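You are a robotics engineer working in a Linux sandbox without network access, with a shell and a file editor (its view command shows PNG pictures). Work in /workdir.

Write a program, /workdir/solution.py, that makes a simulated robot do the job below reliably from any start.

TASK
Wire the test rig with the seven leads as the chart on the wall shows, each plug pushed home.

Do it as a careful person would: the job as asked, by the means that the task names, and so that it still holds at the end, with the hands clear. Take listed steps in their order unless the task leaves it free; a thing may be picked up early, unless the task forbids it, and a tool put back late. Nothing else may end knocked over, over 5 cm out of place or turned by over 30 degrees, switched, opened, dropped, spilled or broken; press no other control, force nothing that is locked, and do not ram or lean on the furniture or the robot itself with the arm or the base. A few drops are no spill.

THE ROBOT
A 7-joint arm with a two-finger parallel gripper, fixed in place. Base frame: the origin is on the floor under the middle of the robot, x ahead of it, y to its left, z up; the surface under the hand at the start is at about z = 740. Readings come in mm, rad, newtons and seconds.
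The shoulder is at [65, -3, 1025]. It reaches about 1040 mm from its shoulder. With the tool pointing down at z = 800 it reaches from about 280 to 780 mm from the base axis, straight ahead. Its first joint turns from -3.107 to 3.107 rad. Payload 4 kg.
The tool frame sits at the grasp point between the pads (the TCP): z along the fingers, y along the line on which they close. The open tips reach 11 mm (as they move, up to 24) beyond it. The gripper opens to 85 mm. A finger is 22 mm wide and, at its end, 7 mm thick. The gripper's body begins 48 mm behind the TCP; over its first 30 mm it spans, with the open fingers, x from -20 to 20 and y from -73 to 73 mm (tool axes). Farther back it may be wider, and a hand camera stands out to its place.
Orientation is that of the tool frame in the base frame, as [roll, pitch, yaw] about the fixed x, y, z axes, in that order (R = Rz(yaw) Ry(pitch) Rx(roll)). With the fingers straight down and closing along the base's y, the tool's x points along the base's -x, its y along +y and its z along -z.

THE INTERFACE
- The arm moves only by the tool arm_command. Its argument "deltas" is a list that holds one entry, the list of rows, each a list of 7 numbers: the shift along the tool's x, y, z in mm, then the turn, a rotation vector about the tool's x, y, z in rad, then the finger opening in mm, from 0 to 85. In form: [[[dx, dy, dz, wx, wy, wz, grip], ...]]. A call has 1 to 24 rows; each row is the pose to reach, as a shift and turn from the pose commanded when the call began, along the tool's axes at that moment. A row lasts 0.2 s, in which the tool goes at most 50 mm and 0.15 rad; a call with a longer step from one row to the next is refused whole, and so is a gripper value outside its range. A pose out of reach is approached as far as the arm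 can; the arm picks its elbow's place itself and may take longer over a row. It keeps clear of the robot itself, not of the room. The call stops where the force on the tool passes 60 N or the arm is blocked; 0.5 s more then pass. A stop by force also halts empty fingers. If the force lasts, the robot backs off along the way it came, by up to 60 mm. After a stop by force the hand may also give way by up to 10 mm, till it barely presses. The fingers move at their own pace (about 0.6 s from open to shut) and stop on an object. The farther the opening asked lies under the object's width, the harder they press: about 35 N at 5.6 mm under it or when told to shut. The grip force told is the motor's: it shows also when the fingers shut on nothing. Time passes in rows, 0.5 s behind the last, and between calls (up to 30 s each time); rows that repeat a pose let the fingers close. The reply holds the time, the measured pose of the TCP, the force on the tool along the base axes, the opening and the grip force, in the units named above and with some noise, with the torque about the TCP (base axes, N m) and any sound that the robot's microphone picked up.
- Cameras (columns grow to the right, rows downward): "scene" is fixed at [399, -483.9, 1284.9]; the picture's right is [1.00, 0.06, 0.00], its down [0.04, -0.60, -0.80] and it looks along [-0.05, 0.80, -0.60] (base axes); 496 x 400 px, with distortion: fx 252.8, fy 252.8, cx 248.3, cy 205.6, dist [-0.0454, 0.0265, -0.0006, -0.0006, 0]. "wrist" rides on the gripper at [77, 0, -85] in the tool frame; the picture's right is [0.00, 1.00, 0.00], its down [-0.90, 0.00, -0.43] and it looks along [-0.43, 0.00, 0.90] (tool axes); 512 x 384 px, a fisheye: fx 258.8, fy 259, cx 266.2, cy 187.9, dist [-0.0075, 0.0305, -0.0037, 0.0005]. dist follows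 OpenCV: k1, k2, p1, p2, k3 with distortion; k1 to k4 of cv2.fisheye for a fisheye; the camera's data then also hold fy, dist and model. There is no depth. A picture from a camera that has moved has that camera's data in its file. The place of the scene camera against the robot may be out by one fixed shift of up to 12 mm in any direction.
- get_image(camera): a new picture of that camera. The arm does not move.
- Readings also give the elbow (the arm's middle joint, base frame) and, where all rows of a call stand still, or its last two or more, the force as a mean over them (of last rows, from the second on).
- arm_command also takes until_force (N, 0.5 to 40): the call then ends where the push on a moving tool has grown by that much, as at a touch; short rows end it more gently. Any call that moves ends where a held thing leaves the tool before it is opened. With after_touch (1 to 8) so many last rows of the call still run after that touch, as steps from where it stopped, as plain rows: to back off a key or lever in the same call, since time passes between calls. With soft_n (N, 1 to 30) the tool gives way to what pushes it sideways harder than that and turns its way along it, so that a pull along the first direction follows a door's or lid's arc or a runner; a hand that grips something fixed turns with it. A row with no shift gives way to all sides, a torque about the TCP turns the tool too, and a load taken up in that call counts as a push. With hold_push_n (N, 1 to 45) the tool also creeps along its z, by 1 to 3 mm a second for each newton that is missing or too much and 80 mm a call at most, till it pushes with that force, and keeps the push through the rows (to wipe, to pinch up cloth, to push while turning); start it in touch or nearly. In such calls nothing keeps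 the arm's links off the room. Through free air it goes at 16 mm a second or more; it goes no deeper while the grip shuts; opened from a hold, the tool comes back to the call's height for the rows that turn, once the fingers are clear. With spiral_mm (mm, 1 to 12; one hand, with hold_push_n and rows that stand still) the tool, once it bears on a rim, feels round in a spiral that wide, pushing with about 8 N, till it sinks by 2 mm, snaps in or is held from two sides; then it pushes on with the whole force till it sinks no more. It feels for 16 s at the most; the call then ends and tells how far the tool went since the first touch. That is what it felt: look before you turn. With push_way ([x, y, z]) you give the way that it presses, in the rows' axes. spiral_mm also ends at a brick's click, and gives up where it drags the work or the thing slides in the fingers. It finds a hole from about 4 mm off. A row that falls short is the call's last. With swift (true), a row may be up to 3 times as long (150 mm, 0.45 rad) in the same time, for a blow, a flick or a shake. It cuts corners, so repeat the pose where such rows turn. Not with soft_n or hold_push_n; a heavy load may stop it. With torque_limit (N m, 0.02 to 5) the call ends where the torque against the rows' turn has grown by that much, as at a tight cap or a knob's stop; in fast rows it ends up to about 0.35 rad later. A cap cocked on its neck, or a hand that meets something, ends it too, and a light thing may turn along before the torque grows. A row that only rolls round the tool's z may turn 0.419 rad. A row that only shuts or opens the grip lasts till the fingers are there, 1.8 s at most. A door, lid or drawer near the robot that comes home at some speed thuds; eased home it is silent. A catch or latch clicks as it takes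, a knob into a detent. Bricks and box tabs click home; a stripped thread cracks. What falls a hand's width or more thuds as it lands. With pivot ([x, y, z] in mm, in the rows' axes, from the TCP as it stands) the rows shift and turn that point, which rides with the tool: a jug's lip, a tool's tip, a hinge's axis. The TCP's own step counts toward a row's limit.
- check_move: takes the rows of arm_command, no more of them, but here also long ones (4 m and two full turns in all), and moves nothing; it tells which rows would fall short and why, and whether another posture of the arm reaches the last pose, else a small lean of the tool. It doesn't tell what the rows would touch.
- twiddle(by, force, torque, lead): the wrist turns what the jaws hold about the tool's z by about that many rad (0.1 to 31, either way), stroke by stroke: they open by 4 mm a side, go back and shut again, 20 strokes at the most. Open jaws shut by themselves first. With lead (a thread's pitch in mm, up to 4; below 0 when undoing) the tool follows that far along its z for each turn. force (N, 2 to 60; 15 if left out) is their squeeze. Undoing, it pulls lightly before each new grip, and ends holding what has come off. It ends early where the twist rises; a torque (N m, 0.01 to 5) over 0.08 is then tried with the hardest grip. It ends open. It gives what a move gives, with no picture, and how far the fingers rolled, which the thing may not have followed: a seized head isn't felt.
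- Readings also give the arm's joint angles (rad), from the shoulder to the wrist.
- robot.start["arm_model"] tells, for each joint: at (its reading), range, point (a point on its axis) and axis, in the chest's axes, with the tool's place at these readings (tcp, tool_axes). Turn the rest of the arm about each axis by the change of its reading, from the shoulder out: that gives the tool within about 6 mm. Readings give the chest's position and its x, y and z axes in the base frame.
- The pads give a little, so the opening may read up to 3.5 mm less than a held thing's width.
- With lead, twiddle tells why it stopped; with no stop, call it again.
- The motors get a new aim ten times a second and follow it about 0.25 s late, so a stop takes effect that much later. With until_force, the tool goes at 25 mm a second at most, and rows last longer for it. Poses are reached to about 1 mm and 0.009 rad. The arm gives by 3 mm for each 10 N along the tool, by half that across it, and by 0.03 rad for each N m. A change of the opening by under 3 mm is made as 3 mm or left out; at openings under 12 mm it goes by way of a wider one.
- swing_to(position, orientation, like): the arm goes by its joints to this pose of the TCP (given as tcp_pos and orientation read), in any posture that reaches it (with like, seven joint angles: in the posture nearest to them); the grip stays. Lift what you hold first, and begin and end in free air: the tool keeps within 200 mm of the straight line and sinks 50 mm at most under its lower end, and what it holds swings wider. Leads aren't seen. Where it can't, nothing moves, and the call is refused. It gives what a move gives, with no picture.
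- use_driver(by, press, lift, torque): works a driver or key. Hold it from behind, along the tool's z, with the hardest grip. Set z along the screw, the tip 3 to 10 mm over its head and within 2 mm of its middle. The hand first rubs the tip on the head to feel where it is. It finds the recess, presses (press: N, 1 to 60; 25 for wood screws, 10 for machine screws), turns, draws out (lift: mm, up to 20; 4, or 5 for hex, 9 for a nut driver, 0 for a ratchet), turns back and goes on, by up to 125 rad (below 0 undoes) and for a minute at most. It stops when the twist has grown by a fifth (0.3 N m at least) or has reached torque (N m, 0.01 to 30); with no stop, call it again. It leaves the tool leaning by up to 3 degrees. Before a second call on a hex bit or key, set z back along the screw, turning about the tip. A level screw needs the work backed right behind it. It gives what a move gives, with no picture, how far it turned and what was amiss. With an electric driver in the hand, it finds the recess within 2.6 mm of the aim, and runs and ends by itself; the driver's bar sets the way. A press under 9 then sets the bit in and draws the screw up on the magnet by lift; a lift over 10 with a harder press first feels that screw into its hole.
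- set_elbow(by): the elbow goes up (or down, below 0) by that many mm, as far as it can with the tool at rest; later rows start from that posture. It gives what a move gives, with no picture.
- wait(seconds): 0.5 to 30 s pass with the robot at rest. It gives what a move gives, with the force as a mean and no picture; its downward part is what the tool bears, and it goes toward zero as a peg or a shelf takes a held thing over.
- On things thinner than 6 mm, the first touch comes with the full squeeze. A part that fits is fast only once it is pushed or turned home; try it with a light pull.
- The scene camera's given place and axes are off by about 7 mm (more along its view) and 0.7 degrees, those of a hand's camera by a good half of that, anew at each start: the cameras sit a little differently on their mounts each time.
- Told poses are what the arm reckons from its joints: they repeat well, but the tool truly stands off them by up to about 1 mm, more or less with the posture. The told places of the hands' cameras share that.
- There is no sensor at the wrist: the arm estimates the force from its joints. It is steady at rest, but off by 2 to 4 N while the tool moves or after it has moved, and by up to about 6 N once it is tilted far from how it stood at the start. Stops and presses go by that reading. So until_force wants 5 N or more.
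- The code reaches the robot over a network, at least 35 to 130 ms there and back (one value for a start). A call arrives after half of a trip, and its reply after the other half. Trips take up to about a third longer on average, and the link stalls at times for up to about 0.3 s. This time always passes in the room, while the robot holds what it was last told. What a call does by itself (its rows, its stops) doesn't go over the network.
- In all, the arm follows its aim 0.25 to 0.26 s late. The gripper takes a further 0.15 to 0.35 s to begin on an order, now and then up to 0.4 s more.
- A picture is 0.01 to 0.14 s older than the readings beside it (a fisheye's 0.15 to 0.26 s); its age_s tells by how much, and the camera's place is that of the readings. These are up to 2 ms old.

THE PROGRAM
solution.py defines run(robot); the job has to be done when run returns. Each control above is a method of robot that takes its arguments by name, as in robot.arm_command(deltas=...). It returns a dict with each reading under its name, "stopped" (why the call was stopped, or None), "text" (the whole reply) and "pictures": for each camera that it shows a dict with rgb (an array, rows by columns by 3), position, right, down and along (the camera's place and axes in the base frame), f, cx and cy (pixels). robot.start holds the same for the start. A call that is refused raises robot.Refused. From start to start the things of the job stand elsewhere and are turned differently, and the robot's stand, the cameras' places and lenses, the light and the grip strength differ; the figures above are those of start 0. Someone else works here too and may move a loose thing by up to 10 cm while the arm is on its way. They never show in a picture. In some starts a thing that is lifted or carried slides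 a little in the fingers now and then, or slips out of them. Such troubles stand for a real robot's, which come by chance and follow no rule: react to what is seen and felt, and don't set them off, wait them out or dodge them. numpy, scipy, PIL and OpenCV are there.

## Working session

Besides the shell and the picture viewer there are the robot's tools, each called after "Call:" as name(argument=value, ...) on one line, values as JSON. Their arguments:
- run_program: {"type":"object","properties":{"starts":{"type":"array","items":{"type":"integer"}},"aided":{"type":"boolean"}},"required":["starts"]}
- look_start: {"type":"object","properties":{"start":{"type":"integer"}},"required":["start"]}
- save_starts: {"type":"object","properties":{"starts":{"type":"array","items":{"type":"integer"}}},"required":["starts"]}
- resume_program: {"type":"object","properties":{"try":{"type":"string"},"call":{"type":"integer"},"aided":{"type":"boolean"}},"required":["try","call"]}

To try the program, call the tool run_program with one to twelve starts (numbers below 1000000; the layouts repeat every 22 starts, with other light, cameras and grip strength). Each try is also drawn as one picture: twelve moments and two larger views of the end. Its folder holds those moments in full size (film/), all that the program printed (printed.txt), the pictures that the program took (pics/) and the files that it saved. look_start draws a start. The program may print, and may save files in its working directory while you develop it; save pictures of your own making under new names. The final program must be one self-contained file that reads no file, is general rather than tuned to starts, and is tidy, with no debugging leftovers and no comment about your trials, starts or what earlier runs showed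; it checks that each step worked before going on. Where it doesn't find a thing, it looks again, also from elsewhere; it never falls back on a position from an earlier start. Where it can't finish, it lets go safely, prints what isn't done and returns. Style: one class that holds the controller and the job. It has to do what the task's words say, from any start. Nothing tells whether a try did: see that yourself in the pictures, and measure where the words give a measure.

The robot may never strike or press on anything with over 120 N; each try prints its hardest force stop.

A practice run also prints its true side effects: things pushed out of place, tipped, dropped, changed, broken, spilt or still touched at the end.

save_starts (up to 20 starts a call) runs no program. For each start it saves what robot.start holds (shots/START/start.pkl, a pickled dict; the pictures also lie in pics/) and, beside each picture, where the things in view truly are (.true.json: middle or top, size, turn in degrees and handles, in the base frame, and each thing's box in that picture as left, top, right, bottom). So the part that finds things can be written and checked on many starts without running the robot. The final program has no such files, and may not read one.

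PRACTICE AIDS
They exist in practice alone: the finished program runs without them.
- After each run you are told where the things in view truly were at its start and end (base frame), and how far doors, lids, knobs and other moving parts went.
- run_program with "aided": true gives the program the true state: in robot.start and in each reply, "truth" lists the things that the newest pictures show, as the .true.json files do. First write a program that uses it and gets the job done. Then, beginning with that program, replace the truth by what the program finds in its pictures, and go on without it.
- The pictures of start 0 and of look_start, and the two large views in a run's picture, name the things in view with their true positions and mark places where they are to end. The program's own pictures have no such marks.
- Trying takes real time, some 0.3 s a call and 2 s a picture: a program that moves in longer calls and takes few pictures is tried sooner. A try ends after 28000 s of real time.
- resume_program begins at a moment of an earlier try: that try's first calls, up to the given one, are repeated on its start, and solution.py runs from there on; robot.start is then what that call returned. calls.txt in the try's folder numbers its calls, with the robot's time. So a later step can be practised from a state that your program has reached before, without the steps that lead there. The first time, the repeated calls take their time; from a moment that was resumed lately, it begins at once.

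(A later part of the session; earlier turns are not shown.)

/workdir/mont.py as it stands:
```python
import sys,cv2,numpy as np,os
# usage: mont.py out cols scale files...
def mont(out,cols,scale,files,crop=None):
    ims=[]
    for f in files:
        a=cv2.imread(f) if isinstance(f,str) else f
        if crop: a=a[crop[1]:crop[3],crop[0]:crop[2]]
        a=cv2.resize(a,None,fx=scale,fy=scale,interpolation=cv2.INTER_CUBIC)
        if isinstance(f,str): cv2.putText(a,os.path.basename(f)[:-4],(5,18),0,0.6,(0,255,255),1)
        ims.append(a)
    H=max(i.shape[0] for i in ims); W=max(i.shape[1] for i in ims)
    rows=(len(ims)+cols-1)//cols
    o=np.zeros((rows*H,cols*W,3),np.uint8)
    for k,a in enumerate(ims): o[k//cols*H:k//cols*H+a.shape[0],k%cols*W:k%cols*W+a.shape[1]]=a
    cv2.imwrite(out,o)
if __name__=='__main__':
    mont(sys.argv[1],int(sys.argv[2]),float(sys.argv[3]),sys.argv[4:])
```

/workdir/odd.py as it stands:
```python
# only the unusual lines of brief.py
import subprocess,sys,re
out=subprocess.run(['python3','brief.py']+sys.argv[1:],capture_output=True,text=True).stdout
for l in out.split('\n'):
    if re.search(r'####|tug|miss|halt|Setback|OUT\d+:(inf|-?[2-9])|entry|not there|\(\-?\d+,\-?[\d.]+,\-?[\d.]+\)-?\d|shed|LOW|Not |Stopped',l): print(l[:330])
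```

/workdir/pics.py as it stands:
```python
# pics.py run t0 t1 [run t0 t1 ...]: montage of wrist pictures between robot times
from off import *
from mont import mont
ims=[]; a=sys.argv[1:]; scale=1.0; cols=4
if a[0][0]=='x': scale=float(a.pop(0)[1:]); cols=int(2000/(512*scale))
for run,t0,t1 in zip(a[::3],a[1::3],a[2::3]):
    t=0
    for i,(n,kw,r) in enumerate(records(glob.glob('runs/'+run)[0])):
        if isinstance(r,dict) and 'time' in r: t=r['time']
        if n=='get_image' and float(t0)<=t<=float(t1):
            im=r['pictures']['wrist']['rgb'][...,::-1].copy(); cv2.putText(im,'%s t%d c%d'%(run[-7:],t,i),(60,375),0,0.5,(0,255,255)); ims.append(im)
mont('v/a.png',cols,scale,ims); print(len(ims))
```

Call:
run_program(starts=[110,111,112,113,114,115,116,117,118,119,120,121], aided=false)

```text
start 110: the program ran to its end; ended at 1115 s after 600 calls; force stops 0; side effects: none; picture: runs/020_start110/film.png
truly, at the start (base frame, mm): red power lead middle [156.0, 491.0, 743.0]; red power plug middle [207.0, 598.0, 746.0], turned -38.0 degrees; red power plug middle [244.0, 564.0, 747.0], turned -36.0 degrees; yellow network lead middle [245.0, 503.0, 744.0]; yellow network plug middle [341.0, 569.0, 747.0], turned -67.0 degrees; yellow network plug middle [359.0, 525.0, 747.0], turned -67.0 degrees; red power lead middle [344.0, 332.0, 744.0]; red power plug middle [403.0, 434.0, 746.0], turned -38.0 degrees; red power plug middle [429.0, 405.0, 746.0], turned -39.0 degrees; blue usb lead middle [364.0, 279.0, 744.0]; blue usb plug middle [461.0, 341.0, 746.0], turned -66.0 degrees; blue usb plug middle [477.0, 298.0, 746.0], turned -71.0 degrees; black video lead middle [524.0, 197.0, 743.0]; black video plug middle [576.0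, 300.0, 746.0], turned -38.0 degrees; black video plug middle [614.0, 270.0, 746.0], turned -38.0 degrees; green audio lead middle [613.0, 134.0, 742.0]
truly, at the end (base frame, mm): red power lead middle [264.0, 530.0, 760.0]; red power plug middle [295.0, 652.0, 780.0], turned -45.0 degrees; red power plug middle [385.0, 562.0, 780.0], turned -45.0 degrees; yellow network lead middle [337.0, 471.0, 761.0]; yellow network plug middle [332.0, 618.0, 780.0], turned -43.0 degrees; yellow network plug middle [480.0, 469.0, 780.0], turned -46.0 degrees; red power lead middle [410.0, 391.0, 761.0]; red power plug middle [423.0, 524.0, 780.0], turned -45.0 degrees; red power plug middle [513.0, 435.0, 780.0], turned -45.0 degrees; blue usb lead middle [513.0, 296.0, 768.0]; blue usb plug middle [546.0, 401.0, 780.0], turned -45.0 degrees; blue usb plug middle [659.0, 287.0, 780.0], turned -46.0 degrees; black video lead middle [563.0, 234.0, 762.0]; black video plug middle [581.0, 366.0, 780.0], turned -44.0 degrees; black video plug middle [693.0, 253.0, 780.0], turned -45.0 degrees; green audio lead middle [627.0, 182.0, 766.0]
Setback: a red plug was not found
Setback: a red plug was not found
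All seven leads are plugged in.

start 111: the program ran to its end; ended at 721 s after 376 calls; force stops 0; side effects: none; picture: runs/020_start111/film.png
truly, at the start (base frame, mm): red power lead middle [112.0, 494.0, 743.0]; red power plug middle [206.0, 561.0, 746.0], turned -66.0 degrees; red power plug middle [225.0, 517.0, 746.0], turned -66.0 degrees; yellow network lead middle [213.0, 465.0, 743.0]; yellow network plug middle [311.0, 528.0, 747.0], turned -69.0 degrees; yellow network plug middle [328.0, 483.0, 747.0], turned -69.0 degrees; red power lead middle [394.0, 343.0, 743.0]; red power plug middle [421.0, 455.0, 746.0], turned -26.0 degrees; red power plug middle [465.0, 434.0, 746.0], turned -26.0 degrees; blue usb lead middle [392.0, 221.0, 743.0]; blue usb plug middle [444.0, 324.0, 746.0], turned -39.0 degrees; blue usb plug middle [481.0, 294.0, 746.0], turned -39.0 degrees; black video lead middle [508.0, 195.0, 743.0]; black video plug middle [552.0, 301.0, 746.0], turned -34.0 degrees; black video plug middle [592.0, 274.0, 746.0], turned -34.0 degrees; green audio lead middle [615.0, 132.0, 742.0]
truly, at the end (base frame, mm): red power lead middle [263.0, 531.0, 762.0]; red power plug middle [295.0, 652.0, 780.0], turned -45.0 degrees; red power plug middle [385.0, 562.0, 780.0], turned -45.0 degrees; yellow network lead middle [336.0, 472.0, 763.0]; yellow network plug middle [331.0, 618.0, 780.0], turned -44.0 degrees; yellow network plug middle [480.0, 469.0, 780.0], turned -45.0 degrees; red power lead middle [391.0, 403.0, 760.0]; red power plug middle [423.0, 524.0, 780.0], turned -45.0 degrees; red power plug middle [512.0, 435.0, 780.0], turned -45.0 degrees; blue usb lead middle [529.0, 269.0, 763.0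]; blue usb plug middle [546.0, 401.0, 780.0], turned -45.0 degrees; blue usb plug middle [659.0, 287.0, 780.0], turned -45.0 degrees; black video lead middle [563.0, 235.0, 761.0]; black video plug middle [581.0, 366.0, 780.0], turned -45.0 degrees; black video plug middle [693.0, 253.0, 780.0], turned -45.0 degrees; green audio lead middle [628.0, 183.0, 765.0]
All seven leads are plugged in.

start 112: the program ran to its end; ended at 801 s after 384 calls; force stops 0; side effects: none; picture: runs/020_start112/film.png
truly, at the start (base frame, mm): red power lead middle [366.0, 278.0, 743.0]; red power plug middle [478.0, 308.0, 746.0], turned -87.0 degrees; red power plug middle [480.0, 260.0, 746.0], turned -87.0 degrees; yellow network lead middle [307.0, 181.0, 743.0]; yellow network plug middle [423.0, 164.0, 747.0], turned -110.0 degrees; yellow network plug middle [406.0, 119.0, 747.0], turned -110.0 degrees; red power lead middle [424.0, -2.0, 743.0]; red power plug middle [513.0, 74.0, 746.0], turned -61.0 degrees; red power plug middle [534.0, 30.0, 746.0], turned -62.0 degrees; blue usb lead middle [359.0, -50.0, 744.0]; blue usb plug middle [474.0, -53.0, 746.0], turned -106.0 degrees; blue usb plug middle [463.0, -99.0, 746.0], turned -99.0 degrees; black video lead middle [390.0, -131.0, 743.0]; black video plug middle [502.0, -156.0, 746.0], turned -115.0 degrees; black video plug middle [483.0, -200.0, 746.0], turned -115.0 degrees; green audio lead middle [310.0, -261.0, 742.0]
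truly, at the end (base frame, mm): red power lead middle [461.0, 239.0, 760.0]; red power plug middle [570.0, 302.0, 780.0], turned -90.0 degrees; red power plug middle [570.0, 175.0, 780.0], turned -90.0 degrees; yellow network lead middle [471.0, 147.0, 765.0]; yellow network plug middle [571.0, 253.0, 780.0], turned -90.0 degrees; yellow network plug middle [571.0, 42.0, 780.0], turned -90.0 degrees; red power lead middle [461.0, 58.0, 760.0]; red power plug middle [570.0, 122.0, 780.0], turned -90.0 degrees; red power plug middle [570.0, -5.0, 780.0], turned -90.0 degrees; blue usb lead middle [464.0, -133.0, 762.0]; blue usb plug middle [569.0, -53.0, 780.0], turned -90.0 degrees; blue usb plug middle [569.0, -212.0, 780.0], turned -91.0 degrees; black video lead middle [464.0, -181.0, 762.0]; black video plug middle [569.0, -102.0, 780.0], turned -90.0 degrees; black video plug middle [570.0, -261.0, 780.0], turned -90.0 degrees; green audio lead middle [473.0, -263.0, 767.0]
All seven leads are plugged in.

start 113: the program ran to its end; ended at 822 s after 409 calls; force stops 0; side effects: none; picture: runs/020_start113/film.png
truly, at the start (base frame, mm): red power lead middle [143.0, 554.0, 743.0]; red power plug middle [246.0, 608.0, 746.0], turned -74.0 degrees; red power plug middle [259.0, 562.0, 746.0], turned -74.0 degrees; yellow network lead middle [218.0, 350.0, 743.0]; yellow network plug middle [296.0, 437.0, 747.0], turned -54.0 degrees; yellow network plug middle [324.0, 399.0, 747.0], turned -54.0 degrees; red power lead middle [317.0, 347.0, 743.0]; red power plug middle [415.0, 414.0, 746.0], turned -77.0 degrees; red power plug middle [426.0, 367.0, 746.0], turned -77.0 degrees; blue usb lead middle [376.0, 250.0, 743.0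]; blue usb plug middle [477.0, 307.0, 746.0], turned -73.0 degrees; blue usb plug middle [491.0, 261.0, 746.0], turned -73.0 degrees; black video lead middle [511.0, 224.0, 744.0]; black video plug middle [597.0, 305.0, 746.0], turned -67.0 degrees; black video plug middle [615.0, 261.0, 746.0], turned -67.0 degrees; green audio lead middle [463.0, 117.0, 742.0]
truly, at the end (base frame, mm): red power lead middle [263.0, 531.0, 760.0]; red power plug middle [295.0, 652.0, 780.0], turned -45.0 degrees; red power plug middle [385.0, 562.0, 780.0], turned -45.0 degrees; yellow network lead middle [335.0, 472.0, 765.0]; yellow network plug middle [331.0, 618.0, 780.0], turned -45.0 degrees; yellow network plug middle [480.0, 469.0, 780.0], turned -45.0 degrees; red power lead middle [398.0, 397.0, 761.0]; red power plug middle [423.0, 524.0, 780.0], turned -45.0 degrees; red power plug middle [512.0, 435.0, 780.0], turned -45.0 degrees; blue usb lead middle [529.0, 269.0, 762.0]; blue usb plug middle [546.0, 401.0, 780.0], turned -45.0 degrees; blue usb plug middle [659.0, 287.0, 780.0], turned -45.0 degrees; black video lead middle [591.0, 221.0, 761.0]; black video plug middle [581.0, 365.0, 780.0], turned -44.0 degrees; black video plug middle [693.0, 253.0, 780.0], turned -45.0 degrees; green audio lead middle [623.0, 190.0, 764.0]
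All seven leads are plugged in.

start 114: the program ran to its end; ended at 919 s after 467 calls; force stops 0; side effects: none; picture: runs/020_start114/film.png
truly, at the start (base frame, mm): red power lead middle [395.0, 413.0, 743.0]; red power plug middle [510.0, 429.0, 746.0], turned -93.0 degrees; red power plug middle [507.0, 381.0, 746.0], turned -93.0 degrees; yellow network lead middle [407.0, 329.0, 744.0]; yellow network plug middle [516.0, 285.0, 747.0], turned -125.0 degrees; yellow network plug middle [488.0, 245.0, 747.0], turned -124.0 degrees; red power lead middle [375.0, 124.0, 744.0]; red power plug middle [477.0, 193.0, 746.0], turned -70.0 degrees; red power plug middle [483.0, 138.0, 747.0], turned -63.0 degrees; blue usb lead middle [342.0, 94.0, 744.0]; blue usb plug middle [454.0, 63.0, 746.0], turned -118.0 degrees; blue usb plug middle [431.0, 20.0, 746.0], turned -118.0 degrees; black video lead middle [403.0, -70.0, 743.0]; black video plug middle [510.0, -27.0, 746.0], turned -80.0 degrees; black video plug middle [519.0, -74.0, 746.0], turned -80.0 degrees; green audio lead middle [410.0, -154.0, 742.0]
truly, at the end (base frame, mm): red power lead middle [461.0, 339.0, 761.0]; red power plug middle [570.0, 402.0, 780.0], turned -90.0 degrees; red power plug middle [570.0, 275.0, 780.0], turned -90.0 degrees; yellow network lead middle [470.0, 247.0, 766.0]; yellow network plug middle [571.0, 353.0, 780.0], turned -88.0 degrees; yellow network plug middle [571.0, 143.0, 780.0], turned -92.0 degrees; red power lead middle [466.0, 137.0, 761.0]; red power plug middle [570.0, 222.0, 780.0], turned -90.0 degrees; red power plug middle [569.0, 95.0, 780.0], turned -90.0 degrees; blue usb lead middle [472.0, -4.0, 767.0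]; blue usb plug middle [569.0, 48.0, 780.0], turned -91.0 degrees; blue usb plug middle [570.0, -113.0, 780.0], turned -90.0 degrees; black video lead middle [464.0, -81.0, 761.0]; black video plug middle [569.0, -2.0, 780.0], turned -90.0 degrees; black video plug middle [569.0, -161.0, 780.0], turned -90.0 degrees; green audio lead middle [473.0, -164.0, 765.0]
All seven leads are plugged in.

start 115: the program ran to its end; ended at 824 s after 409 calls; force stops 0; side effects: none; picture: runs/020_start115/film.png
truly, at the start (base frame, mm): red power lead middle [74.0, 536.0, 743.0]; red power plug middle [158.0, 615.0, 746.0], turned -59.0 degrees; red power plug middle [183.0, 573.0, 746.0], turned -59.0 degrees; yellow network lead middle [209.0, 479.0, 743.0]; yellow network plug middle [281.0, 577.0, 747.0], turned -45.0 degrees; yellow network plug middle [307.0, 533.0, 747.0], turned -45.0 degrees; red power lead middle [236.0, 394.0, 743.0]; red power plug middle [316.0, 473.0, 746.0], turned -57.0 degrees; red power plug middle [341.0, 445.0, 746.0], turned -56.0 degrees; blue usb lead middle [362.0, 276.0, 743.0]; blue usb plug middle [408.0, 381.0, 746.0], turned -35.0 degrees; blue usb plug middle [437.0, 360.0, 746.0], turned -29.0 degrees; black video lead middle [422.0, 268.0, 745.0]; black video plug middle [517.0, 339.0, 746.0], turned -62.0 degrees; black video plug middle [531.0, 292.0, 746.0], turned -63.0 degrees; green audio lead middle [564.0, 183.0, 742.0]
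truly, at the end (base frame, mm): red power lead middle [191.0, 603.0, 761.0]; red power plug middle [225.0, 722.0, 780.0], turned -45.0 degrees; red power plug middle [314.0, 633.0, 780.0], turned -45.0 degrees; yellow network lead middle [265.0, 543.0, 761.0]; yellow network plug middle [261.0, 689.0, 780.0], turned -44.0 degrees; yellow network plug middle [410.0, 540.0, 780.0], turned -45.0 degrees; red power lead middle [319.0, 474.0, 761.0]; red power plug middle [352.0, 595.0, 780.0], turned -45.0 degrees; red power plug middle [442.0, 505.0, 780.0], turned -45.0 degrees; blue usb lead middle [458.0, 340.0, 763.0]; blue usb plug middle [475.0, 471.0, 780.0], turned -45.0 degrees; blue usb plug middle [589.0, 358.0, 780.0], turned -45.0 degrees; black video lead middle [492.0, 306.0, 762.0]; black video plug middle [510.0, 436.0, 780.0], turned -45.0 degrees; black video plug middle [623.0, 324.0, 780.0], turned -45.0 degrees; green audio lead middle [556.0, 254.0, 767.0]
All seven leads are plugged in.

start 116: the program ran to its end; ended at 4184 s after 2013 calls; force stops 0; side effects: none; picture: runs/020_start116/film.png
truly, at the start (base frame, mm): red power lead middle [184.0, 428.0, 743.0]; red power plug middle [230.0, 534.0, 746.0], turned -36.0 degrees; red power plug middle [269.0, 506.0, 746.0], turned -36.0 degrees; yellow network lead middle [285.0, 328.0, 744.0]; yellow network plug middle [296.0, 445.0, 747.0], turned -15.0 degrees; yellow network plug middle [341.0, 431.0, 747.0], turned -18.0 degrees; red power lead middle [331.0, 279.0, 743.0]; red power plug middle [399.0, 373.0, 746.0], turned -41.0 degrees; red power plug middle [428.0, 339.0, 746.0], turned -48.0 degrees; blue usb lead middle [398.0, 222.0, 743.0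]; blue usb plug middle [491.0, 289.0, 746.0], turned -67.0 degrees; blue usb plug middle [511.0, 245.0, 746.0], turned -67.0 degrees; black video lead middle [498.0, 128.0, 743.0]; black video plug middle [572.0, 217.0, 746.0], turned -52.0 degrees; black video plug middle [602.0, 179.0, 746.0], turned -52.0 degrees; green audio lead middle [547.0, -41.0, 742.0]
truly, at the end (base frame, mm): red power lead middle [263.0, 460.0, 761.0]; red power plug middle [295.0, 581.0, 780.0], turned -45.0 degrees; red power plug middle [385.0, 491.0, 780.0], turned -45.0 degrees; yellow network lead middle [335.0, 401.0, 766.0]; yellow network plug middle [331.0, 547.0, 780.0], turned -44.0 degrees; yellow network plug middle [480.0, 398.0, 780.0], turned -46.0 degrees; red power lead middle [391.0, 332.0, 760.0]; red power plug middle [423.0, 454.0, 779.0], turned -45.0 degrees; red power plug middle [512.0, 364.0, 780.0], turned -45.0 degrees; blue usb lead middle [527.0, 199.0, 762.0]; blue usb plug middle [546.0, 330.0, 780.0], turned -44.0 degrees; blue usb plug middle [659.0, 217.0, 780.0], turned -46.0 degrees; black video lead middle [562.0, 163.0, 761.0]; black video plug middle [581.0, 294.0, 779.0], turned -41.0 degrees; black video plug middle [692.0, 183.0, 779.0], turned -47.0 degrees; green audio lead middle [646.0, 105.0, 763.0]
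Setback: a green plug was not found
Setback: a plug slipped out of the fingers
Setback: a plug slipped out of the fingers
Not plugged in: monitor VIDEO

start 117: the program ran to its end; ended at 846 s after 409 calls; force stops 0; side effects: none; picture: runs/020_start117/film.png
truly, at the start (base frame, mm): red power lead middle [453.0, 166.0, 745.0]; red power plug middle [541.0, 239.0, 746.0], turned -64.0 degrees; red power plug middle [562.0, 196.0, 746.0], turned -64.0 degrees; yellow network lead middle [359.0, 223.0, 743.0]; yellow network plug middle [471.0, 190.0, 747.0], turned -118.0 degrees; yellow network plug middle [449.0, 148.0, 747.0], turned -118.0 degrees; red power lead middle [426.0, -11.0, 748.0]; red power plug middle [528.0, 46.0, 746.0], turned -82.0 degrees; red power plug middle [534.0, -2.0, 746.0], turned -82.0 degrees; blue usb lead middle [360.0, 36.0, 743.0]; blue usb plug middle [465.0, -11.0, 746.0], turned -126.0 degrees; blue usb plug middle [437.0, -49.0, 746.0], turned -126.0 degrees; black video lead middle [393.0, -211.0, 743.0]; black video plug middle [496.0, -162.0, 746.0], turned -76.0 degrees; black video plug middle [510.0, -207.0, 746.0], turned -76.0 degrees; green audio lead middle [367.0, -282.0, 742.0]
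truly, at the end (base frame, mm): red power lead middle [461.0, 237.0, 762.0]; red power plug middle [570.0, 302.0, 780.0], turned -90.0 degrees; red power plug middle [570.0, 175.0, 780.0], turned -90.0 degrees; yellow network lead middle [471.0, 147.0, 762.0]; yellow network plug middle [571.0, 253.0, 780.0], turned -90.0 degrees; yellow network plug middle [571.0, 42.0, 780.0], turned -90.0 degrees; red power lead middle [476.0, 20.0, 764.0]; red power plug middle [570.0, 122.0, 780.0], turned -89.0 degrees; red power plug middle [570.0, -5.0, 780.0], turned -90.0 degrees; blue usb lead middle [466.0, -120.0, 760.0]; blue usb plug middle [569.0, -53.0, 780.0], turned -90.0 degrees; blue usb plug middle [569.0, -212.0, 780.0], turned -91.0 degrees; black video lead middle [464.0, -180.0, 762.0]; black video plug middle [569.0, -102.0, 780.0], turned -90.0 degrees; black video plug middle [569.0, -261.0, 780.0], turned -91.0 degrees; green audio lead middle [473.0, -264.0, 767.0]
All seven leads are plugged in.

start 118: the program ran to its end; ended at 818 s after 393 calls; force stops 0; side effects: none; picture: runs/020_start118/film.png
truly, at the start (base frame, mm): red power lead middle [415.0, 292.0, 743.0]; red power plug middle [527.0, 321.0, 746.0], turned -87.0 degrees; red power plug middle [529.0, 273.0, 746.0], turned -87.0 degrees; yellow network lead middle [367.0, 169.0, 745.0]; yellow network plug middle [462.0, 233.0, 747.0], turned -69.0 degrees; yellow network plug middle [478.0, 202.0, 747.0], turned -62.0 degrees; red power lead middle [356.0, 125.0, 743.0]; red power plug middle [467.0, 121.0, 746.0], turned -103.0 degrees; red power plug middle [469.0, 90.0, 746.0], turned -100.0 degrees; blue usb lead middle [371.0, -60.0, 743.0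]; blue usb plug middle [475.0, -9.0, 746.0], turned -76.0 degrees; blue usb plug middle [487.0, -56.0, 746.0], turned -76.0 degrees; black video lead middle [427.0, -144.0, 743.0]; black video plug middle [540.0, -121.0, 746.0], turned -90.0 degrees; black video plug middle [539.0, -169.0, 746.0], turned -91.0 degrees; green audio lead middle [439.0, -276.0, 742.0]
truly, at the end (base frame, mm): red power lead middle [461.0, 289.0, 761.0]; red power plug middle [570.0, 225.0, 780.0], turned -90.0 degrees; yellow network lead middle [471.0, 197.0, 766.0]; yellow network plug middle [571.0, 303.0, 781.0], turned -90.0 degrees; yellow network plug middle [571.0, 92.0, 780.0], turned -90.0 degrees; red power lead middle [461.0, 108.0, 760.0]; red power plug middle [570.0, 172.0, 780.0], turned -90.0 degrees; red power plug middle [570.0, 45.0, 780.0], turned -90.0 degrees; blue usb lead middle [464.0, -83.0, 762.0]; blue usb plug middle [569.0, -3.0, 780.0], turned -90.0 degrees; blue usb plug middle [569.0, -163.0, 780.0], turned -90.0 degrees; black video lead middle [464.0, -133.0, 761.0]; black video plug middle [569.0, -52.0, 780.0], turned -90.0 degrees; black video plug middle [569.0, -211.0, 780.0], turned -91.0 degrees; green audio lead middle [475.0, -208.0, 768.0]; green audio plug middle [572.0, -100.0, 780.0], turned -90.0 degrees
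All seven leads are plugged in.

start 119: the program ran to its end; ended at 738 s after 379 calls; force stops 0; side effects: none; picture: runs/020_start119/film.png
truly, at the start (base frame, mm): red power lead middle [344.0, 337.0, 743.0]; red power plug middle [459.0, 323.0, 746.0], turned -109.0 degrees; red power plug middle [443.0, 278.0, 746.0], turned -109.0 degrees; yellow network lead middle [488.0, 241.0, 744.0]; yellow network plug middle [608.0, 249.0, 747.0], turned -113.0 degrees; yellow network plug middle [589.0, 205.0, 747.0], turned -113.0 degrees; red power lead middle [486.0, 170.0, 743.0]; red power plug middle [599.0, 142.0, 746.0], turned -116.0 degrees; red power plug middle [578.0, 99.0, 746.0], turned -116.0 degrees; blue usb lead middle [380.0, -10.0, 743.0]; blue usb plug middle [489.0, 28.0, 746.0], turned -83.0 degrees; blue usb plug middle [495.0, -20.0, 746.0], turned -83.0 degrees; black video lead middle [490.0, -157.0, 743.0]; black video plug middle [587.0, -96.0, 746.0], turned -70.0 degrees; black video plug middle [604.0, -141.0, 746.0], turned -70.0 degrees; green audio lead middle [486.0, -312.0, 742.0]
truly, at the end (base frame, mm): red power lead middle [511.0, 289.0, 761.0]; red power plug middle [619.0, 352.0, 779.0], turned -90.0 degrees; red power plug middle [620.0, 225.0, 780.0], turned -90.0 degrees; yellow network lead middle [525.0, 182.0, 762.0]; yellow network plug middle [621.0, 303.0, 780.0], turned -90.0 degrees; yellow network plug middle [621.0, 92.0, 780.0], turned -90.0 degrees; red power lead middle [517.0, 133.0, 761.0]; red power plug middle [620.0, 172.0, 780.0], turned -90.0 degrees; red power plug middle [620.0, 45.0, 780.0], turned -90.0 degrees; blue usb lead middle [514.0, -83.0,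 763.0]; blue usb plug middle [619.0, -3.0, 780.0], turned -90.0 degrees; blue usb plug middle [620.0, -163.0, 780.0], turned -90.0 degrees; black video lead middle [514.0, -131.0, 762.0]; black video plug middle [619.0, -52.0, 780.0], turned -90.0 degrees; black video plug middle [620.0, -211.0, 780.0], turned -90.0 degrees; green audio lead middle [525.0, -213.0, 768.0]
All seven leads are plugged in.

start 120: the program ran to its end; ended at 701 s after 362 calls; force stops 0; side effects: none; picture: runs/020_start120/film.png
truly, at the start (base frame, mm): red power lead middle [98.0, 531.0, 743.0]; red power plug middle [164.0, 626.0, 746.0], turned -47.0 degrees; red power plug middle [197.0, 591.0, 746.0], turned -47.0 degrees; yellow network lead middle [246.0, 511.0, 743.0]; yellow network plug middle [315.0, 605.0, 747.0], turned -48.0 degrees; yellow network plug middle [347.0, 569.0, 747.0], turned -48.0 degrees; red power lead middle [347.0, 387.0, 743.0]; red power plug middle [379.0, 499.0, 746.0], turned -28.0 degrees; red power plug middle [421.0, 476.0, 746.0], turned -28.0 degrees; blue usb lead middle [429.0, 313.0, 743.0]; blue usb plug middle [444.0, 427.0, 746.0], turned -21.0 degrees; blue usb plug middle [490.0, 412.0, 746.0], turned -20.0 degrees; black video lead middle [434.0, 245.0, 744.0]; black video plug middle [537.0, 298.0, 746.0], turned -74.0 degrees; black video plug middle [547.0, 256.0, 746.0], turned -72.0 degrees; green audio lead middle [536.0, 97.0, 742.0]
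truly, at the end (base frame, mm): red power lead middle [227.0, 566.0, 761.0]; red power plug middle [260.0, 687.0, 780.0], turned -45.0 degrees; red power plug middle [350.0, 597.0, 780.0], turned -45.0 degrees; yellow network lead middle [300.0, 507.0, 766.0]; yellow network plug middle [296.0, 653.0, 780.0], turned -44.0 degrees; yellow network plug middle [445.0, 505.0, 780.0], turned -46.0 degrees; red power lead middle [355.0, 438.0, 761.0]; red power plug middle [387.0, 560.0, 780.0], turned -45.0 degrees; red power plug middle [477.0, 470.0, 780.0], turned -45.0 degrees; blue usb lead middle [493.0, 304.0, 762.0]; blue usb plug middle [511.0, 436.0, 780.0], turned -45.0 degrees; blue usb plug middle [624.0, 323.0, 780.0], turned -45.0 degrees; black video lead middle [527.0, 270.0, 761.0]; black video plug middle [545.0, 401.0, 780.0], turned -45.0 degrees; black video plug middle [658.0, 289.0, 780.0], turned -45.0 degrees; green audio lead middle [592.0, 219.0, 767.0]
All seven leads are plugged in.

start 121: the program ran to its end; ended at 789 s after 402 calls; force stops 0; side effects: none; picture: runs/020_start121/film.png
truly, at the start (base frame, mm): red power lead middle [119.0, 553.0, 743.0]; red power plug middle [167.0, 659.0, 746.0], turned -38.0 degrees; red power plug middle [204.0, 630.0, 746.0], turned -38.0 degrees; yellow network lead middle [132.0, 505.0, 745.0]; yellow network plug middle [243.0, 531.0, 747.0], turned -86.0 degrees; yellow network plug middle [246.0, 509.0, 747.0], turned -78.0 degrees; red power lead middle [304.0, 428.0, 743.0]; red power plug middle [354.0, 513.0, 746.0], turned -17.0 degrees; red power plug middle [400.0, 499.0, 746.0], turned -17.0 degrees; blue usb lead middle [291.0, 351.0, 743.0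]; blue usb plug middle [364.0, 441.0, 746.0], turned -52.0 degrees; blue usb plug middle [394.0, 403.0, 746.0], turned -52.0 degrees; black video lead middle [386.0, 309.0, 743.0]; black video plug middle [486.0, 366.0, 746.0], turned -72.0 degrees; black video plug middle [501.0, 321.0, 746.0], turned -72.0 degrees; green audio lead middle [468.0, 139.0, 742.0]
truly, at the end (base frame, mm): red power lead middle [192.0, 602.0, 760.0]; red power plug middle [225.0, 722.0, 780.0], turned -45.0 degrees; red power plug middle [314.0, 632.0, 779.0], turned -45.0 degrees; yellow network lead middle [264.0, 542.0, 764.0]; yellow network plug middle [261.0, 689.0, 780.0], turned -44.0 degrees; yellow network plug middle [410.0, 540.0, 780.0], turned -45.0 degrees; red power lead middle [308.0, 496.0, 761.0]; red power plug middle [352.0, 595.0, 780.0], turned -45.0 degrees; red power plug middle [442.0, 505.0, 780.0], turned -45.0 degrees; blue usb lead middle [459.0, 339.0, 762.0]; blue usb plug middle [476.0, 471.0, 780.0], turned -44.0 degrees; blue usb plug middle [589.0, 358.0, 780.0], turned -46.0 degrees; black video lead middle [492.0, 306.0, 762.0]; black video plug middle [510.0, 437.0, 780.0], turned -45.0 degrees; black video plug middle [623.0, 324.0, 780.0], turned -45.0 degrees; green audio lead middle [557.0, 253.0, 767.0]
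All seven leads are plugged in.
```

```bash
cd /workdir; python3 brief.py 0 1800 runs/020_start116 | cut -c1-420
```

```text
##### runs/020_start116
 | rig [-0.1 -2.7 -8.7] [3 4 5 6 4 6 5 5 5 5 6 5 4 3] 0.15
78 sv3 red[28/168] bla[11/153] S7 bla t20 (-77,-88,-6) T35 b6/35/0.0 w21.2 8.2@24!
126 sv2 bla[21/193] S10 bla t20 (-68,-144,-33) T35 b6/35/0.0 w21.2 9.2@21!
175 sv3 red[29/198] S9 blu t20 (-100,-25,-21) T35 b6/32/0.1 w17.9 9.0@15!
236 sv1 S6 blu t20 (-77,14,41) T35 b6/32/0.1 w17.9 8.1@19!
282 sv3 red[29/199] S3 red t20 (-89,144,5) T35 b6/27/0.0 w13.1 8.3@18!
329 sv2 red[25/161] S5 red t20 (-88,98,-19) T35 b6/27/0.0 w13.1 8.6@17! OUT5:-1.4
374 sv2 S4 yel t20 (-91,225,27) T35 b6/30/0.0 w16.1 11.1@14!
418 sv1 S1 yel t20 (-112,259,55) T35 b6/30/0.0 w16.1 10.7@18!
466 sv2 S0 red t20 (-94,378,9) T35 b6/27/0.0 w13.1 8.2@22!
511 sv1 S2 red t20 tug [-53 310] pinch [-111 324 -18 5] goal [-118 330] | pinched 3.2
541 sv1 S2 red t20 (-90,279,-48) T15 b6/27/0.5 | entry (15, np.float64(0.0)) w12.9 9.0@22!
587 sv1 S13 bla t20 (-101,-338,16) T35 b6/35/0.0 w21.2 -0.1@25 (0,-2.5,0)0.5@24 (0,2.5,0)0.8@22 (6,0,0)11.5@37 (13,0,0)15.2@34 (0,0,-3)14.5@29 (0,0,3)14.7@23 (19,0,0)17.0@2 halt-139,-351,788:touch
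725 sv1 S13 bla t20 (-126,-338,36) T45 b6/35/0.0 w22.3 1.2@26 | Setback: a plug slipped out of the fingers
806 sv7 LOW bla(-137,-404,-36,0.9) S13 bla t20 (-138,-403,-28) T45 b6/35/0.0 w22.3 | Setback: a plug slipped out of the fingers halt-174,-384,772:touch
868 sv1 LOW bla(-160,-398,-50,1.1) S13 bla t20 (-159,-396,-38) T45 b6/35/0.0 w22.3 1.9@27 | Setback: a plug slipped out of the fingers
935 sv1 S13 bla t20 (-180,-387,-48) T45 b6/35/0.0 w22.3 | Setback: a plug slipped out of the fingers
996 sv1 S11 bla t20 (-30,-344,-45) T45 b6/35/0.0 w20.7 9.1@20!
1041 sv2 S13 bla tNone tug [-240 -367] pinch [-215 -344 -110 5] goal [-180 -327] | pinched 3.9
1076 sv1 S12 gre t20 (-197,-155,46) T35 b14/21/6.7 tug [-197 -155] pinch [-230 -190 46 5] goal [-152 -190] | pinched 2.8
1117 sv2 S8 gre t20 (-212,-149,44) T35 b6/26/0.0 w12.0 13.1@13!
1163 sv1 S12 gre t20 (-111,-186,-28) T35 b6/21/7.7 | not there
1188 sv7 tug [-179 -152] pinch [-214 -104 -68 5] goal [-189 -32] | pinched 2.1 | Setback: a green plug was not found
1241 sv3 S12 gre t20 (-199,-102,-100) T35 b6/21/2.5 halt-199,-86,773:touch | missed 20.7 tug [-199 -101] pinch [-189 -18 -90 5] goal [-179 -6] | pinched 1.6
1304 sv1 S12 gre t20 (-181,-29,-56) T35 b6/26/0.0 w12.0 13.1@25!
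1371 sv1 S13 bla tNone tug [-182 -332] pinch [-164 -302 -98 5] goal [-177 -297] | pinched 3.9
1404 sv1 S13 bla tNone tug [-223 -323] pinch [-208 -290 -102 5] goal [-178 -323] | pinched 3.9
1438 sv1 S13 bla t20 (-176,-322,-100) T45 b6/35/0.0 | missed 23.9 tug [-180 -325] pinch [-174 -278 -79 5] goal [-175 -290] | pinched 3.9
1498 sv1 S13 bla t20 (-207,-316,-76) T45 b6/35/0.0 | missed 22.8 tug [-210 -320] pinch [-216 -267 -88 5] goal [-175 -320] | pinched 3.7
1558 sv1 S13 bla t20 (-194,-332,-67) T45 b6/35/0.0 | missed 23.7 tug [-194 -333] pinch [-209 -241 -101 5] goal [-159 -328] | pinched 3.7
1619 sv1 S13 bla t20 (-161,-327,-55) T45 b6/35/0.0 | missed 23.7 tug [-161 -329] pinch [-193 -260 -84 5] goal [-166 -294] | pinched 3.7
1677 sv1 S13 bla t20 (-191,-315,-78) T45 b6/35/0.0 w21.2 14.3@32 (0,-2.5,0)14.6@32 (0,2.5,0)14.2@33 (6,0,0)15.3@6 (-6,0,-3)13.3@30 (13,0,0)16.5@3 (0,0,-3)14.5@32 (0,0,3)13.9@-1
```

```bash
cd /workdir && python3 odd.py runs/020_start11[0-57-9] runs/020_start12* | cut -c1-300
```

```text
##### runs/020_start110
305 sv1 S2 red t20 (-97,305,55) T15 b6/27/0.5 | entry (0, np.float64(16.0)) | missed 0.0 | not there
338 sv2 S2 red t20 | not there
359 sv7 tug [-145 215] pinch [-185 241 -47 5] goal [-180 275] | pinched 2.0 | Setback: a red plug was not found
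402 sv3 S2 red t20 (-104,299,57) T15 b6/27/0.5 | entry (0, np.float64(16.0)) halt-109,293,780:touch | missed 26.7 | not there
435 sv2 LOW red(-92,289,32,1.1) S2 red t20 | not there
546 sv2 LOW red(-92,289,32,1.1) bla[99/163] S7 bla t20 tug [-65 -82] pinch [-119 -88 4 5] goal [-95 -57] | pinched 4.1
581 sv3 LOW red(-92,288,32,1.1) bla[95/167] S10 bla t20 (-74,-129,5) T35 b6/35/0.4 | entry (0, np.float64(0.0)) w21.2 8.1@21!
676 sv3 LOW red(-92,288,32,1.1) S6 blu t20 (-104,20,-53) T35 b6/32/0.0 w18.0 8.8@22!
727 sv1 S9 blu t20 (-117,-65,-54) T15 b6/23/7.8 tug [-118 -66] pinch [-138 -36 -57 5] goal [-133 -31] | pinched 3.2
818 sv3 LOW red(-92,289,32,1.1) S13 bla t20 (-197,-320,-23) T35 b6/35/0.0 w20.9 8.0@19!
913 sv3 LOW red(-92,288,32,1.1) S2 red t20 | not there
934 sv7 tug [-159 235] pinch [-190 254 -41 5] goal [-179 275] | pinched 2.9 | Setback: a red plug was not found
980 sv3 S2 red t20 (-109,288,50) T15 b6/27/0.5 | entry (0, np.float64(16.0)) | missed 0.0 tug [-110 284] pinch [-210 270 -67 5] goal [-140 309] | pinched 2.9
1038 sv1 S2 red t20 (-167,262,-27) T35 b6/27/0.0 w12.8 9.5@17! halt-118,237,944: None ["out of reach, approached as far as the arm can: row 3 (row 3:  OUT2:-1.5 | All seven leads are plugged in.
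##### runs/020_start111
438 sv2 S12 gre t20 (-40,-225,13) T35 b6/26/0.4 | entry (0, np.float64(8.0)) w12.0 14.2@14!
521 sv1 LOW bla(-70,-110,9,1.1) S10 bla t20 (-72,-111,11) T35 b6/35/0.5 | entry (15, np.float64(-16.0)) w21.2 8.4@16!
564 sv1 S7 bla t20 (-75,-66,39) T35 b6/35/0.4 | entry (0, np.float64(0.0)) w21.2 9.3@26!
##### runs/020_start112
##### runs/020_start113
529 sv2 S8 gre t20 (-161,-97,-2) T15 b14/26/5.8 tug [-163 -97] pinch [-205 -97 -1 5] goal [-183 -67] | pinched 2.7
566 sv2 S12 gre t20 (-161,-156,-2) T35 b6/21/2.9 tug [-162 -157] pinch [-210 -156 -2 5] goal [-132 -137] | pinched 2.4
##### runs/020_start114
327 sv1 S2 red t20 tug [-47 316] pinch [-106 325 -11 5] goal [-122 326] | pinched 2.0
356 sv1 S2 red t20 (-86,279,-45) T15 b6/27/0.5 | entry (15, np.float64(0.0)) w12.8 8.2@21!
497 sv2 S8 gre t20 tug [-61 -190] pinch [-178 -165 -15 5] goal [-96 -134]
566 sv1 S8 gre t20 tug [-58 -192] pinch [-116 -209 21 5] goal [-98 -232] | pinched 1.5
681 sv1 S9 blu t20 (-140,-69,-62) T15 b14/23/6.8 tug [-141 -70] pinch [-157 -38 -64 5] goal [-151 -35] | pinched 3.2
821 sv1 S11 bla t20 (-78,-255,39) T35 b6/35/0.0 w20.8 -0.7@25 (0,-2.5,0)-0.8@21 (0,2.5,0)-0.4@26 (6,0,0)0.1@27 (-6,0,-3)8.9@23! | All seven leads are plugged in.
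##### runs/020_start115
163 sv3 red[26/184] S9 blu t20 (-121,-41,16) T15 b14/27/1.6 tug [-120 -41] pinch [-155 -51 17 5] goal [-165 -46] | pinched 3.2
447 sv2 red[33/182] S2 red t20 (-131,265,-53) T15 b14/18/3.1 tug [-132 267] pinch [-154 296 -53 5] goal [-152 297] | pinched 3.2
##### runs/020_start117
363 sv1 S9 blu t20 (-97,-57,-17) T15 b6/32/0.5 | entry (15, np.float64(-16.0)) w18.0 5.1@30 (0,-2.5,0)0.1@21 (0,2.5,0)9.1@24!
588 sv1 S1 yel t20 (-91,251,47) T15 b6/30/0.5 | entry (15, np.float64(8.0)) w15.9 11.2@21!
719 sv1 S8 gre t20 (-106,-194,7) T15 b6/26/0.5 | entry (0, np.float64(-16.0)) w11.9 12.2@19!
##### runs/020_start118
524 sv2 S9 blu t20 (-97,-42,13) T15 b6/32/0.4 | entry (0, np.float64(8.0)) w18.0 9.2@23!
748 sv1 S11 bla t20 (-56,-273,28) T35 b6/35/0.5 | entry (15, np.float64(0.0)) w20.8 9.2@25! OUT11:-1.7 | All seven leads are plugged in.
##### runs/020_start119
668 sv1 S11 bla t20 (-43,-291,19) T35 b10/35/0.5 | entry (15, np.float64(24.0)) w21.1 7.5@19! | All seven leads are plugged in.
##### runs/020_start120
466 sv1 S2 red t20 (-64,291,-23) T35 b6/27/0.7 | entry (15, np.float64(-8.0)) w13.2 8.3@20!
634 sv1 S11 bla t20 (-45,-284,21) T35 b6/35/0.5 | entry (0, np.float64(8.0)) w21.1 8.8@22! | All seven leads are plugged in.
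##### runs/020_start121
310 sv1 S6 blu t20 (-115,62,8) T35 b14/27/0.1 w18.2 -0.6@23 (0,-2.5,0)8.3@26!
501 sv1 S4 yel t20 (-152,199,-32) T15 b14/25/1.1 | missed 0.0 tug [-143 192] pinch [-162 222 -58 5] goal [-168 222] | pinched 3.5
717 sv1 S8 gre t20 (-148,-168,52) T35 b14/26/0.7 w12.5 -2.2@23 (0,-2.5,0)12.0@25! | All seven leads are plugged in.
```

```bash
cd /workdir && awk '$1>=587 && $1<=730' runs/020_start116/say.txt | cut -c1-130; python3 pics.py x0.95 020_start116 585 1080
```

```text
587 survey 1 gre(-166,-217,29,1.3) gre(-189,-175,29,1.3) bla(-100,-339,18,1.5) bla(-113,-292,15,1.5)
587 pairs green [0]
587 pairs black [0]
587 == socket 13 black tilt 20
589 plug [-101.5 -338.9] 16 [0.61, 6.0, 0.0, 35.0, 0.0, -0.08]
596 gripped 21.2 36.1 [11.2  0.  34.7]
608   push (0, 0, 0) 6.5 -0.3 [10. -0. -1.] 20.7 
609   push (0, 0, 0) 10.5 -0.2 [15. -4. -1.] 20.7 
610   push (0, 0, 0) 14.5 -0.0 [18. -2. -0.] 20.7 
612   push (0, 0, 0) 18.5 -0.1 [25. -4.  0.] 20.7 
616   push (0, -2.5, 0) 6.5 0.1 [ 7. -1. -2.] 20.7 
617   push (0, -2.5, 0) 10.5 0.1 [11. -2. -3.] 20.7 
619   push (0, -2.5, 0) 14.5 0.1 [21. -4. -3.] 20.7 
620   push (0, -2.5, 0) 18.5 0.5 [24. -4. -2.] 20.7 
625   push (0, 2.5, 0) 6.5 0.4 [ 9. -3. -3.] 20.7 
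626   push (0, 2.5, 0) 10.5 0.5 [15. -4. -2.] 20.7 
628   push (0, 2.5, 0) 14.5 0.5 [19. -5. -2.] 20.7 
629   push (0, 2.5, 0) 18.5 0.8 [22. -5. -3.] 20.7 
634   push (6, 0, 0) 6.5 1.3 [10. -3. -2.] 20.7 
635   push (6, 0, 0) 10.5 1.3 [15. -3. -1.] 20.7 
636   push (6, 0, 0) 14.5 1.5 [19. -3. -1.] 20.7 
638   push (6, 0, 0) 18.5 2.0 [24. -4. -1.] 20.7 
639   push (6, 0, 0) 22.5 2.4 [28. -5. -0.] 20.7 
641   push (6, 0, 0) 26.5 2.9 [33. -5.  1.] 20.7 
642   push (6, 0, 0) 30.5 4.3 [37. -5.  3.] 21.2 
643   push (6, 0, 0) 34.5 7.9 [37. -5.  6.] 21.2 
645   push (6, 0, 0) 38.5 11.5 [37. -3.  7.] 21.2 
650   push (13, 0, 0) 6.5 5.7 [ 1.  1. -0.] 21.2 
651   push (13, 0, 0) 10.5 9.8 [-1.  1.  1.] 20.7 
653   push (13, 0, 0) 14.5 13.4 [ 2.  1. -2.] 20.7 
654   push (13, 0, 0) 18.5 13.3 [ 8. -1. -3.] 20.7 
656   push (13, 0, 0) 22.5 13.2 [16. -3.  0.] 20.7 
657   push (13, 0, 0) 26.5 13.3 [20. -3.  2.] 20.7 
658   push (13, 0, 0) 30.5 13.4 [26. -5. -1.] 20.7 
660   push (13, 0, 0) 34.5 14.1 [30. -5.  2.] 20.7 
661   push (13, 0, 0) 38.5 15.2 [34. -7.  1.] 21.2 
666   push (0, 0, -3) 6.5 6.1 [ 2. -1.  1.] 21.2 
668   push (0, 0, -3) 10.5 10.0 [ 1. -0. -0.] 21.2 
669   push (0, 0, -3) 14.5 11.4 [ 5. -2. -0.] 21.2 
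670   push (0, 0, -3) 18.5 11.5 [11. -4. -0.] 21.2 
671   push (0, 0, -3) 22.5 11.5 [14. -3. -0.] 21.2 
673   push (0, 0, -3) 26.5 11.6 [20. -4. -2.] 20.7 
674   push (0, 0, -3) 30.5 11.9 [25. -6. -1.] 21.2 
675   push (0, 0, -3) 34.5 13.4 [28. -5.  0.] 21.2 
677   push (0, 0, -3) 38.5 14.5 [29. -4.  2.] 21.2 
682   push (0, 0, 3) 6.5 5.8 [-1.  1. -0.] 21.2 
683   push (0, 0, 3) 10.5 10.3 [ 0. -0.  0.] 21.2 
684   push (0, 0, 3) 14.5 14.1 [-1.  0. -0.] 21.2 
686   push (0, 0, 3) 18.5 14.2 [ 5. -1. -1.] 21.2 
687   push (0, 0, 3) 22.5 14.3 [11. -3. -1.] 21.2 
688   push (0, 0, 3) 26.5 14.3 [16. -2. -0.] 21.2 
690   push (0, 0, 3) 30.5 14.7 [23. -4. -1.] 21.2 
695   push (19, 0, 0) 6.5 5.3 [ 2.  1. -1.] 21.2 
696   push (19, 0, 0) 10.5 9.5 [1. 0. 1.] 21.2 
698   push (19, 0, 0) 14.5 13.9 [-0. -0. -1.] 21.2 
699   push (19, 0, 0) 18.5 17.0 [ 2.  0. -1.] 21.2 
708 halted [-139. -351.  788.] stopped in row 2: the force on the tool changed by as much as was asked; the commanded pose now lie
725 survey 1 gre(-190,-175,29,1.3) gre(-166,-217,29,1.3) bla(-112,-279,9,1.5) bla(-124,-340,20,1.4)
725 pairs green [0]
725 pairs black [6]
725 == socket 13 black tilt 20
727 plug [-126.4 -338.1] 36 [0.79, 6.0, 0.0, 35.0, 0.0, -0.08]
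57
```

```bash
cd /workdir && python3 pics.py x0.95 020_start116 585 790
```

```text
14
```

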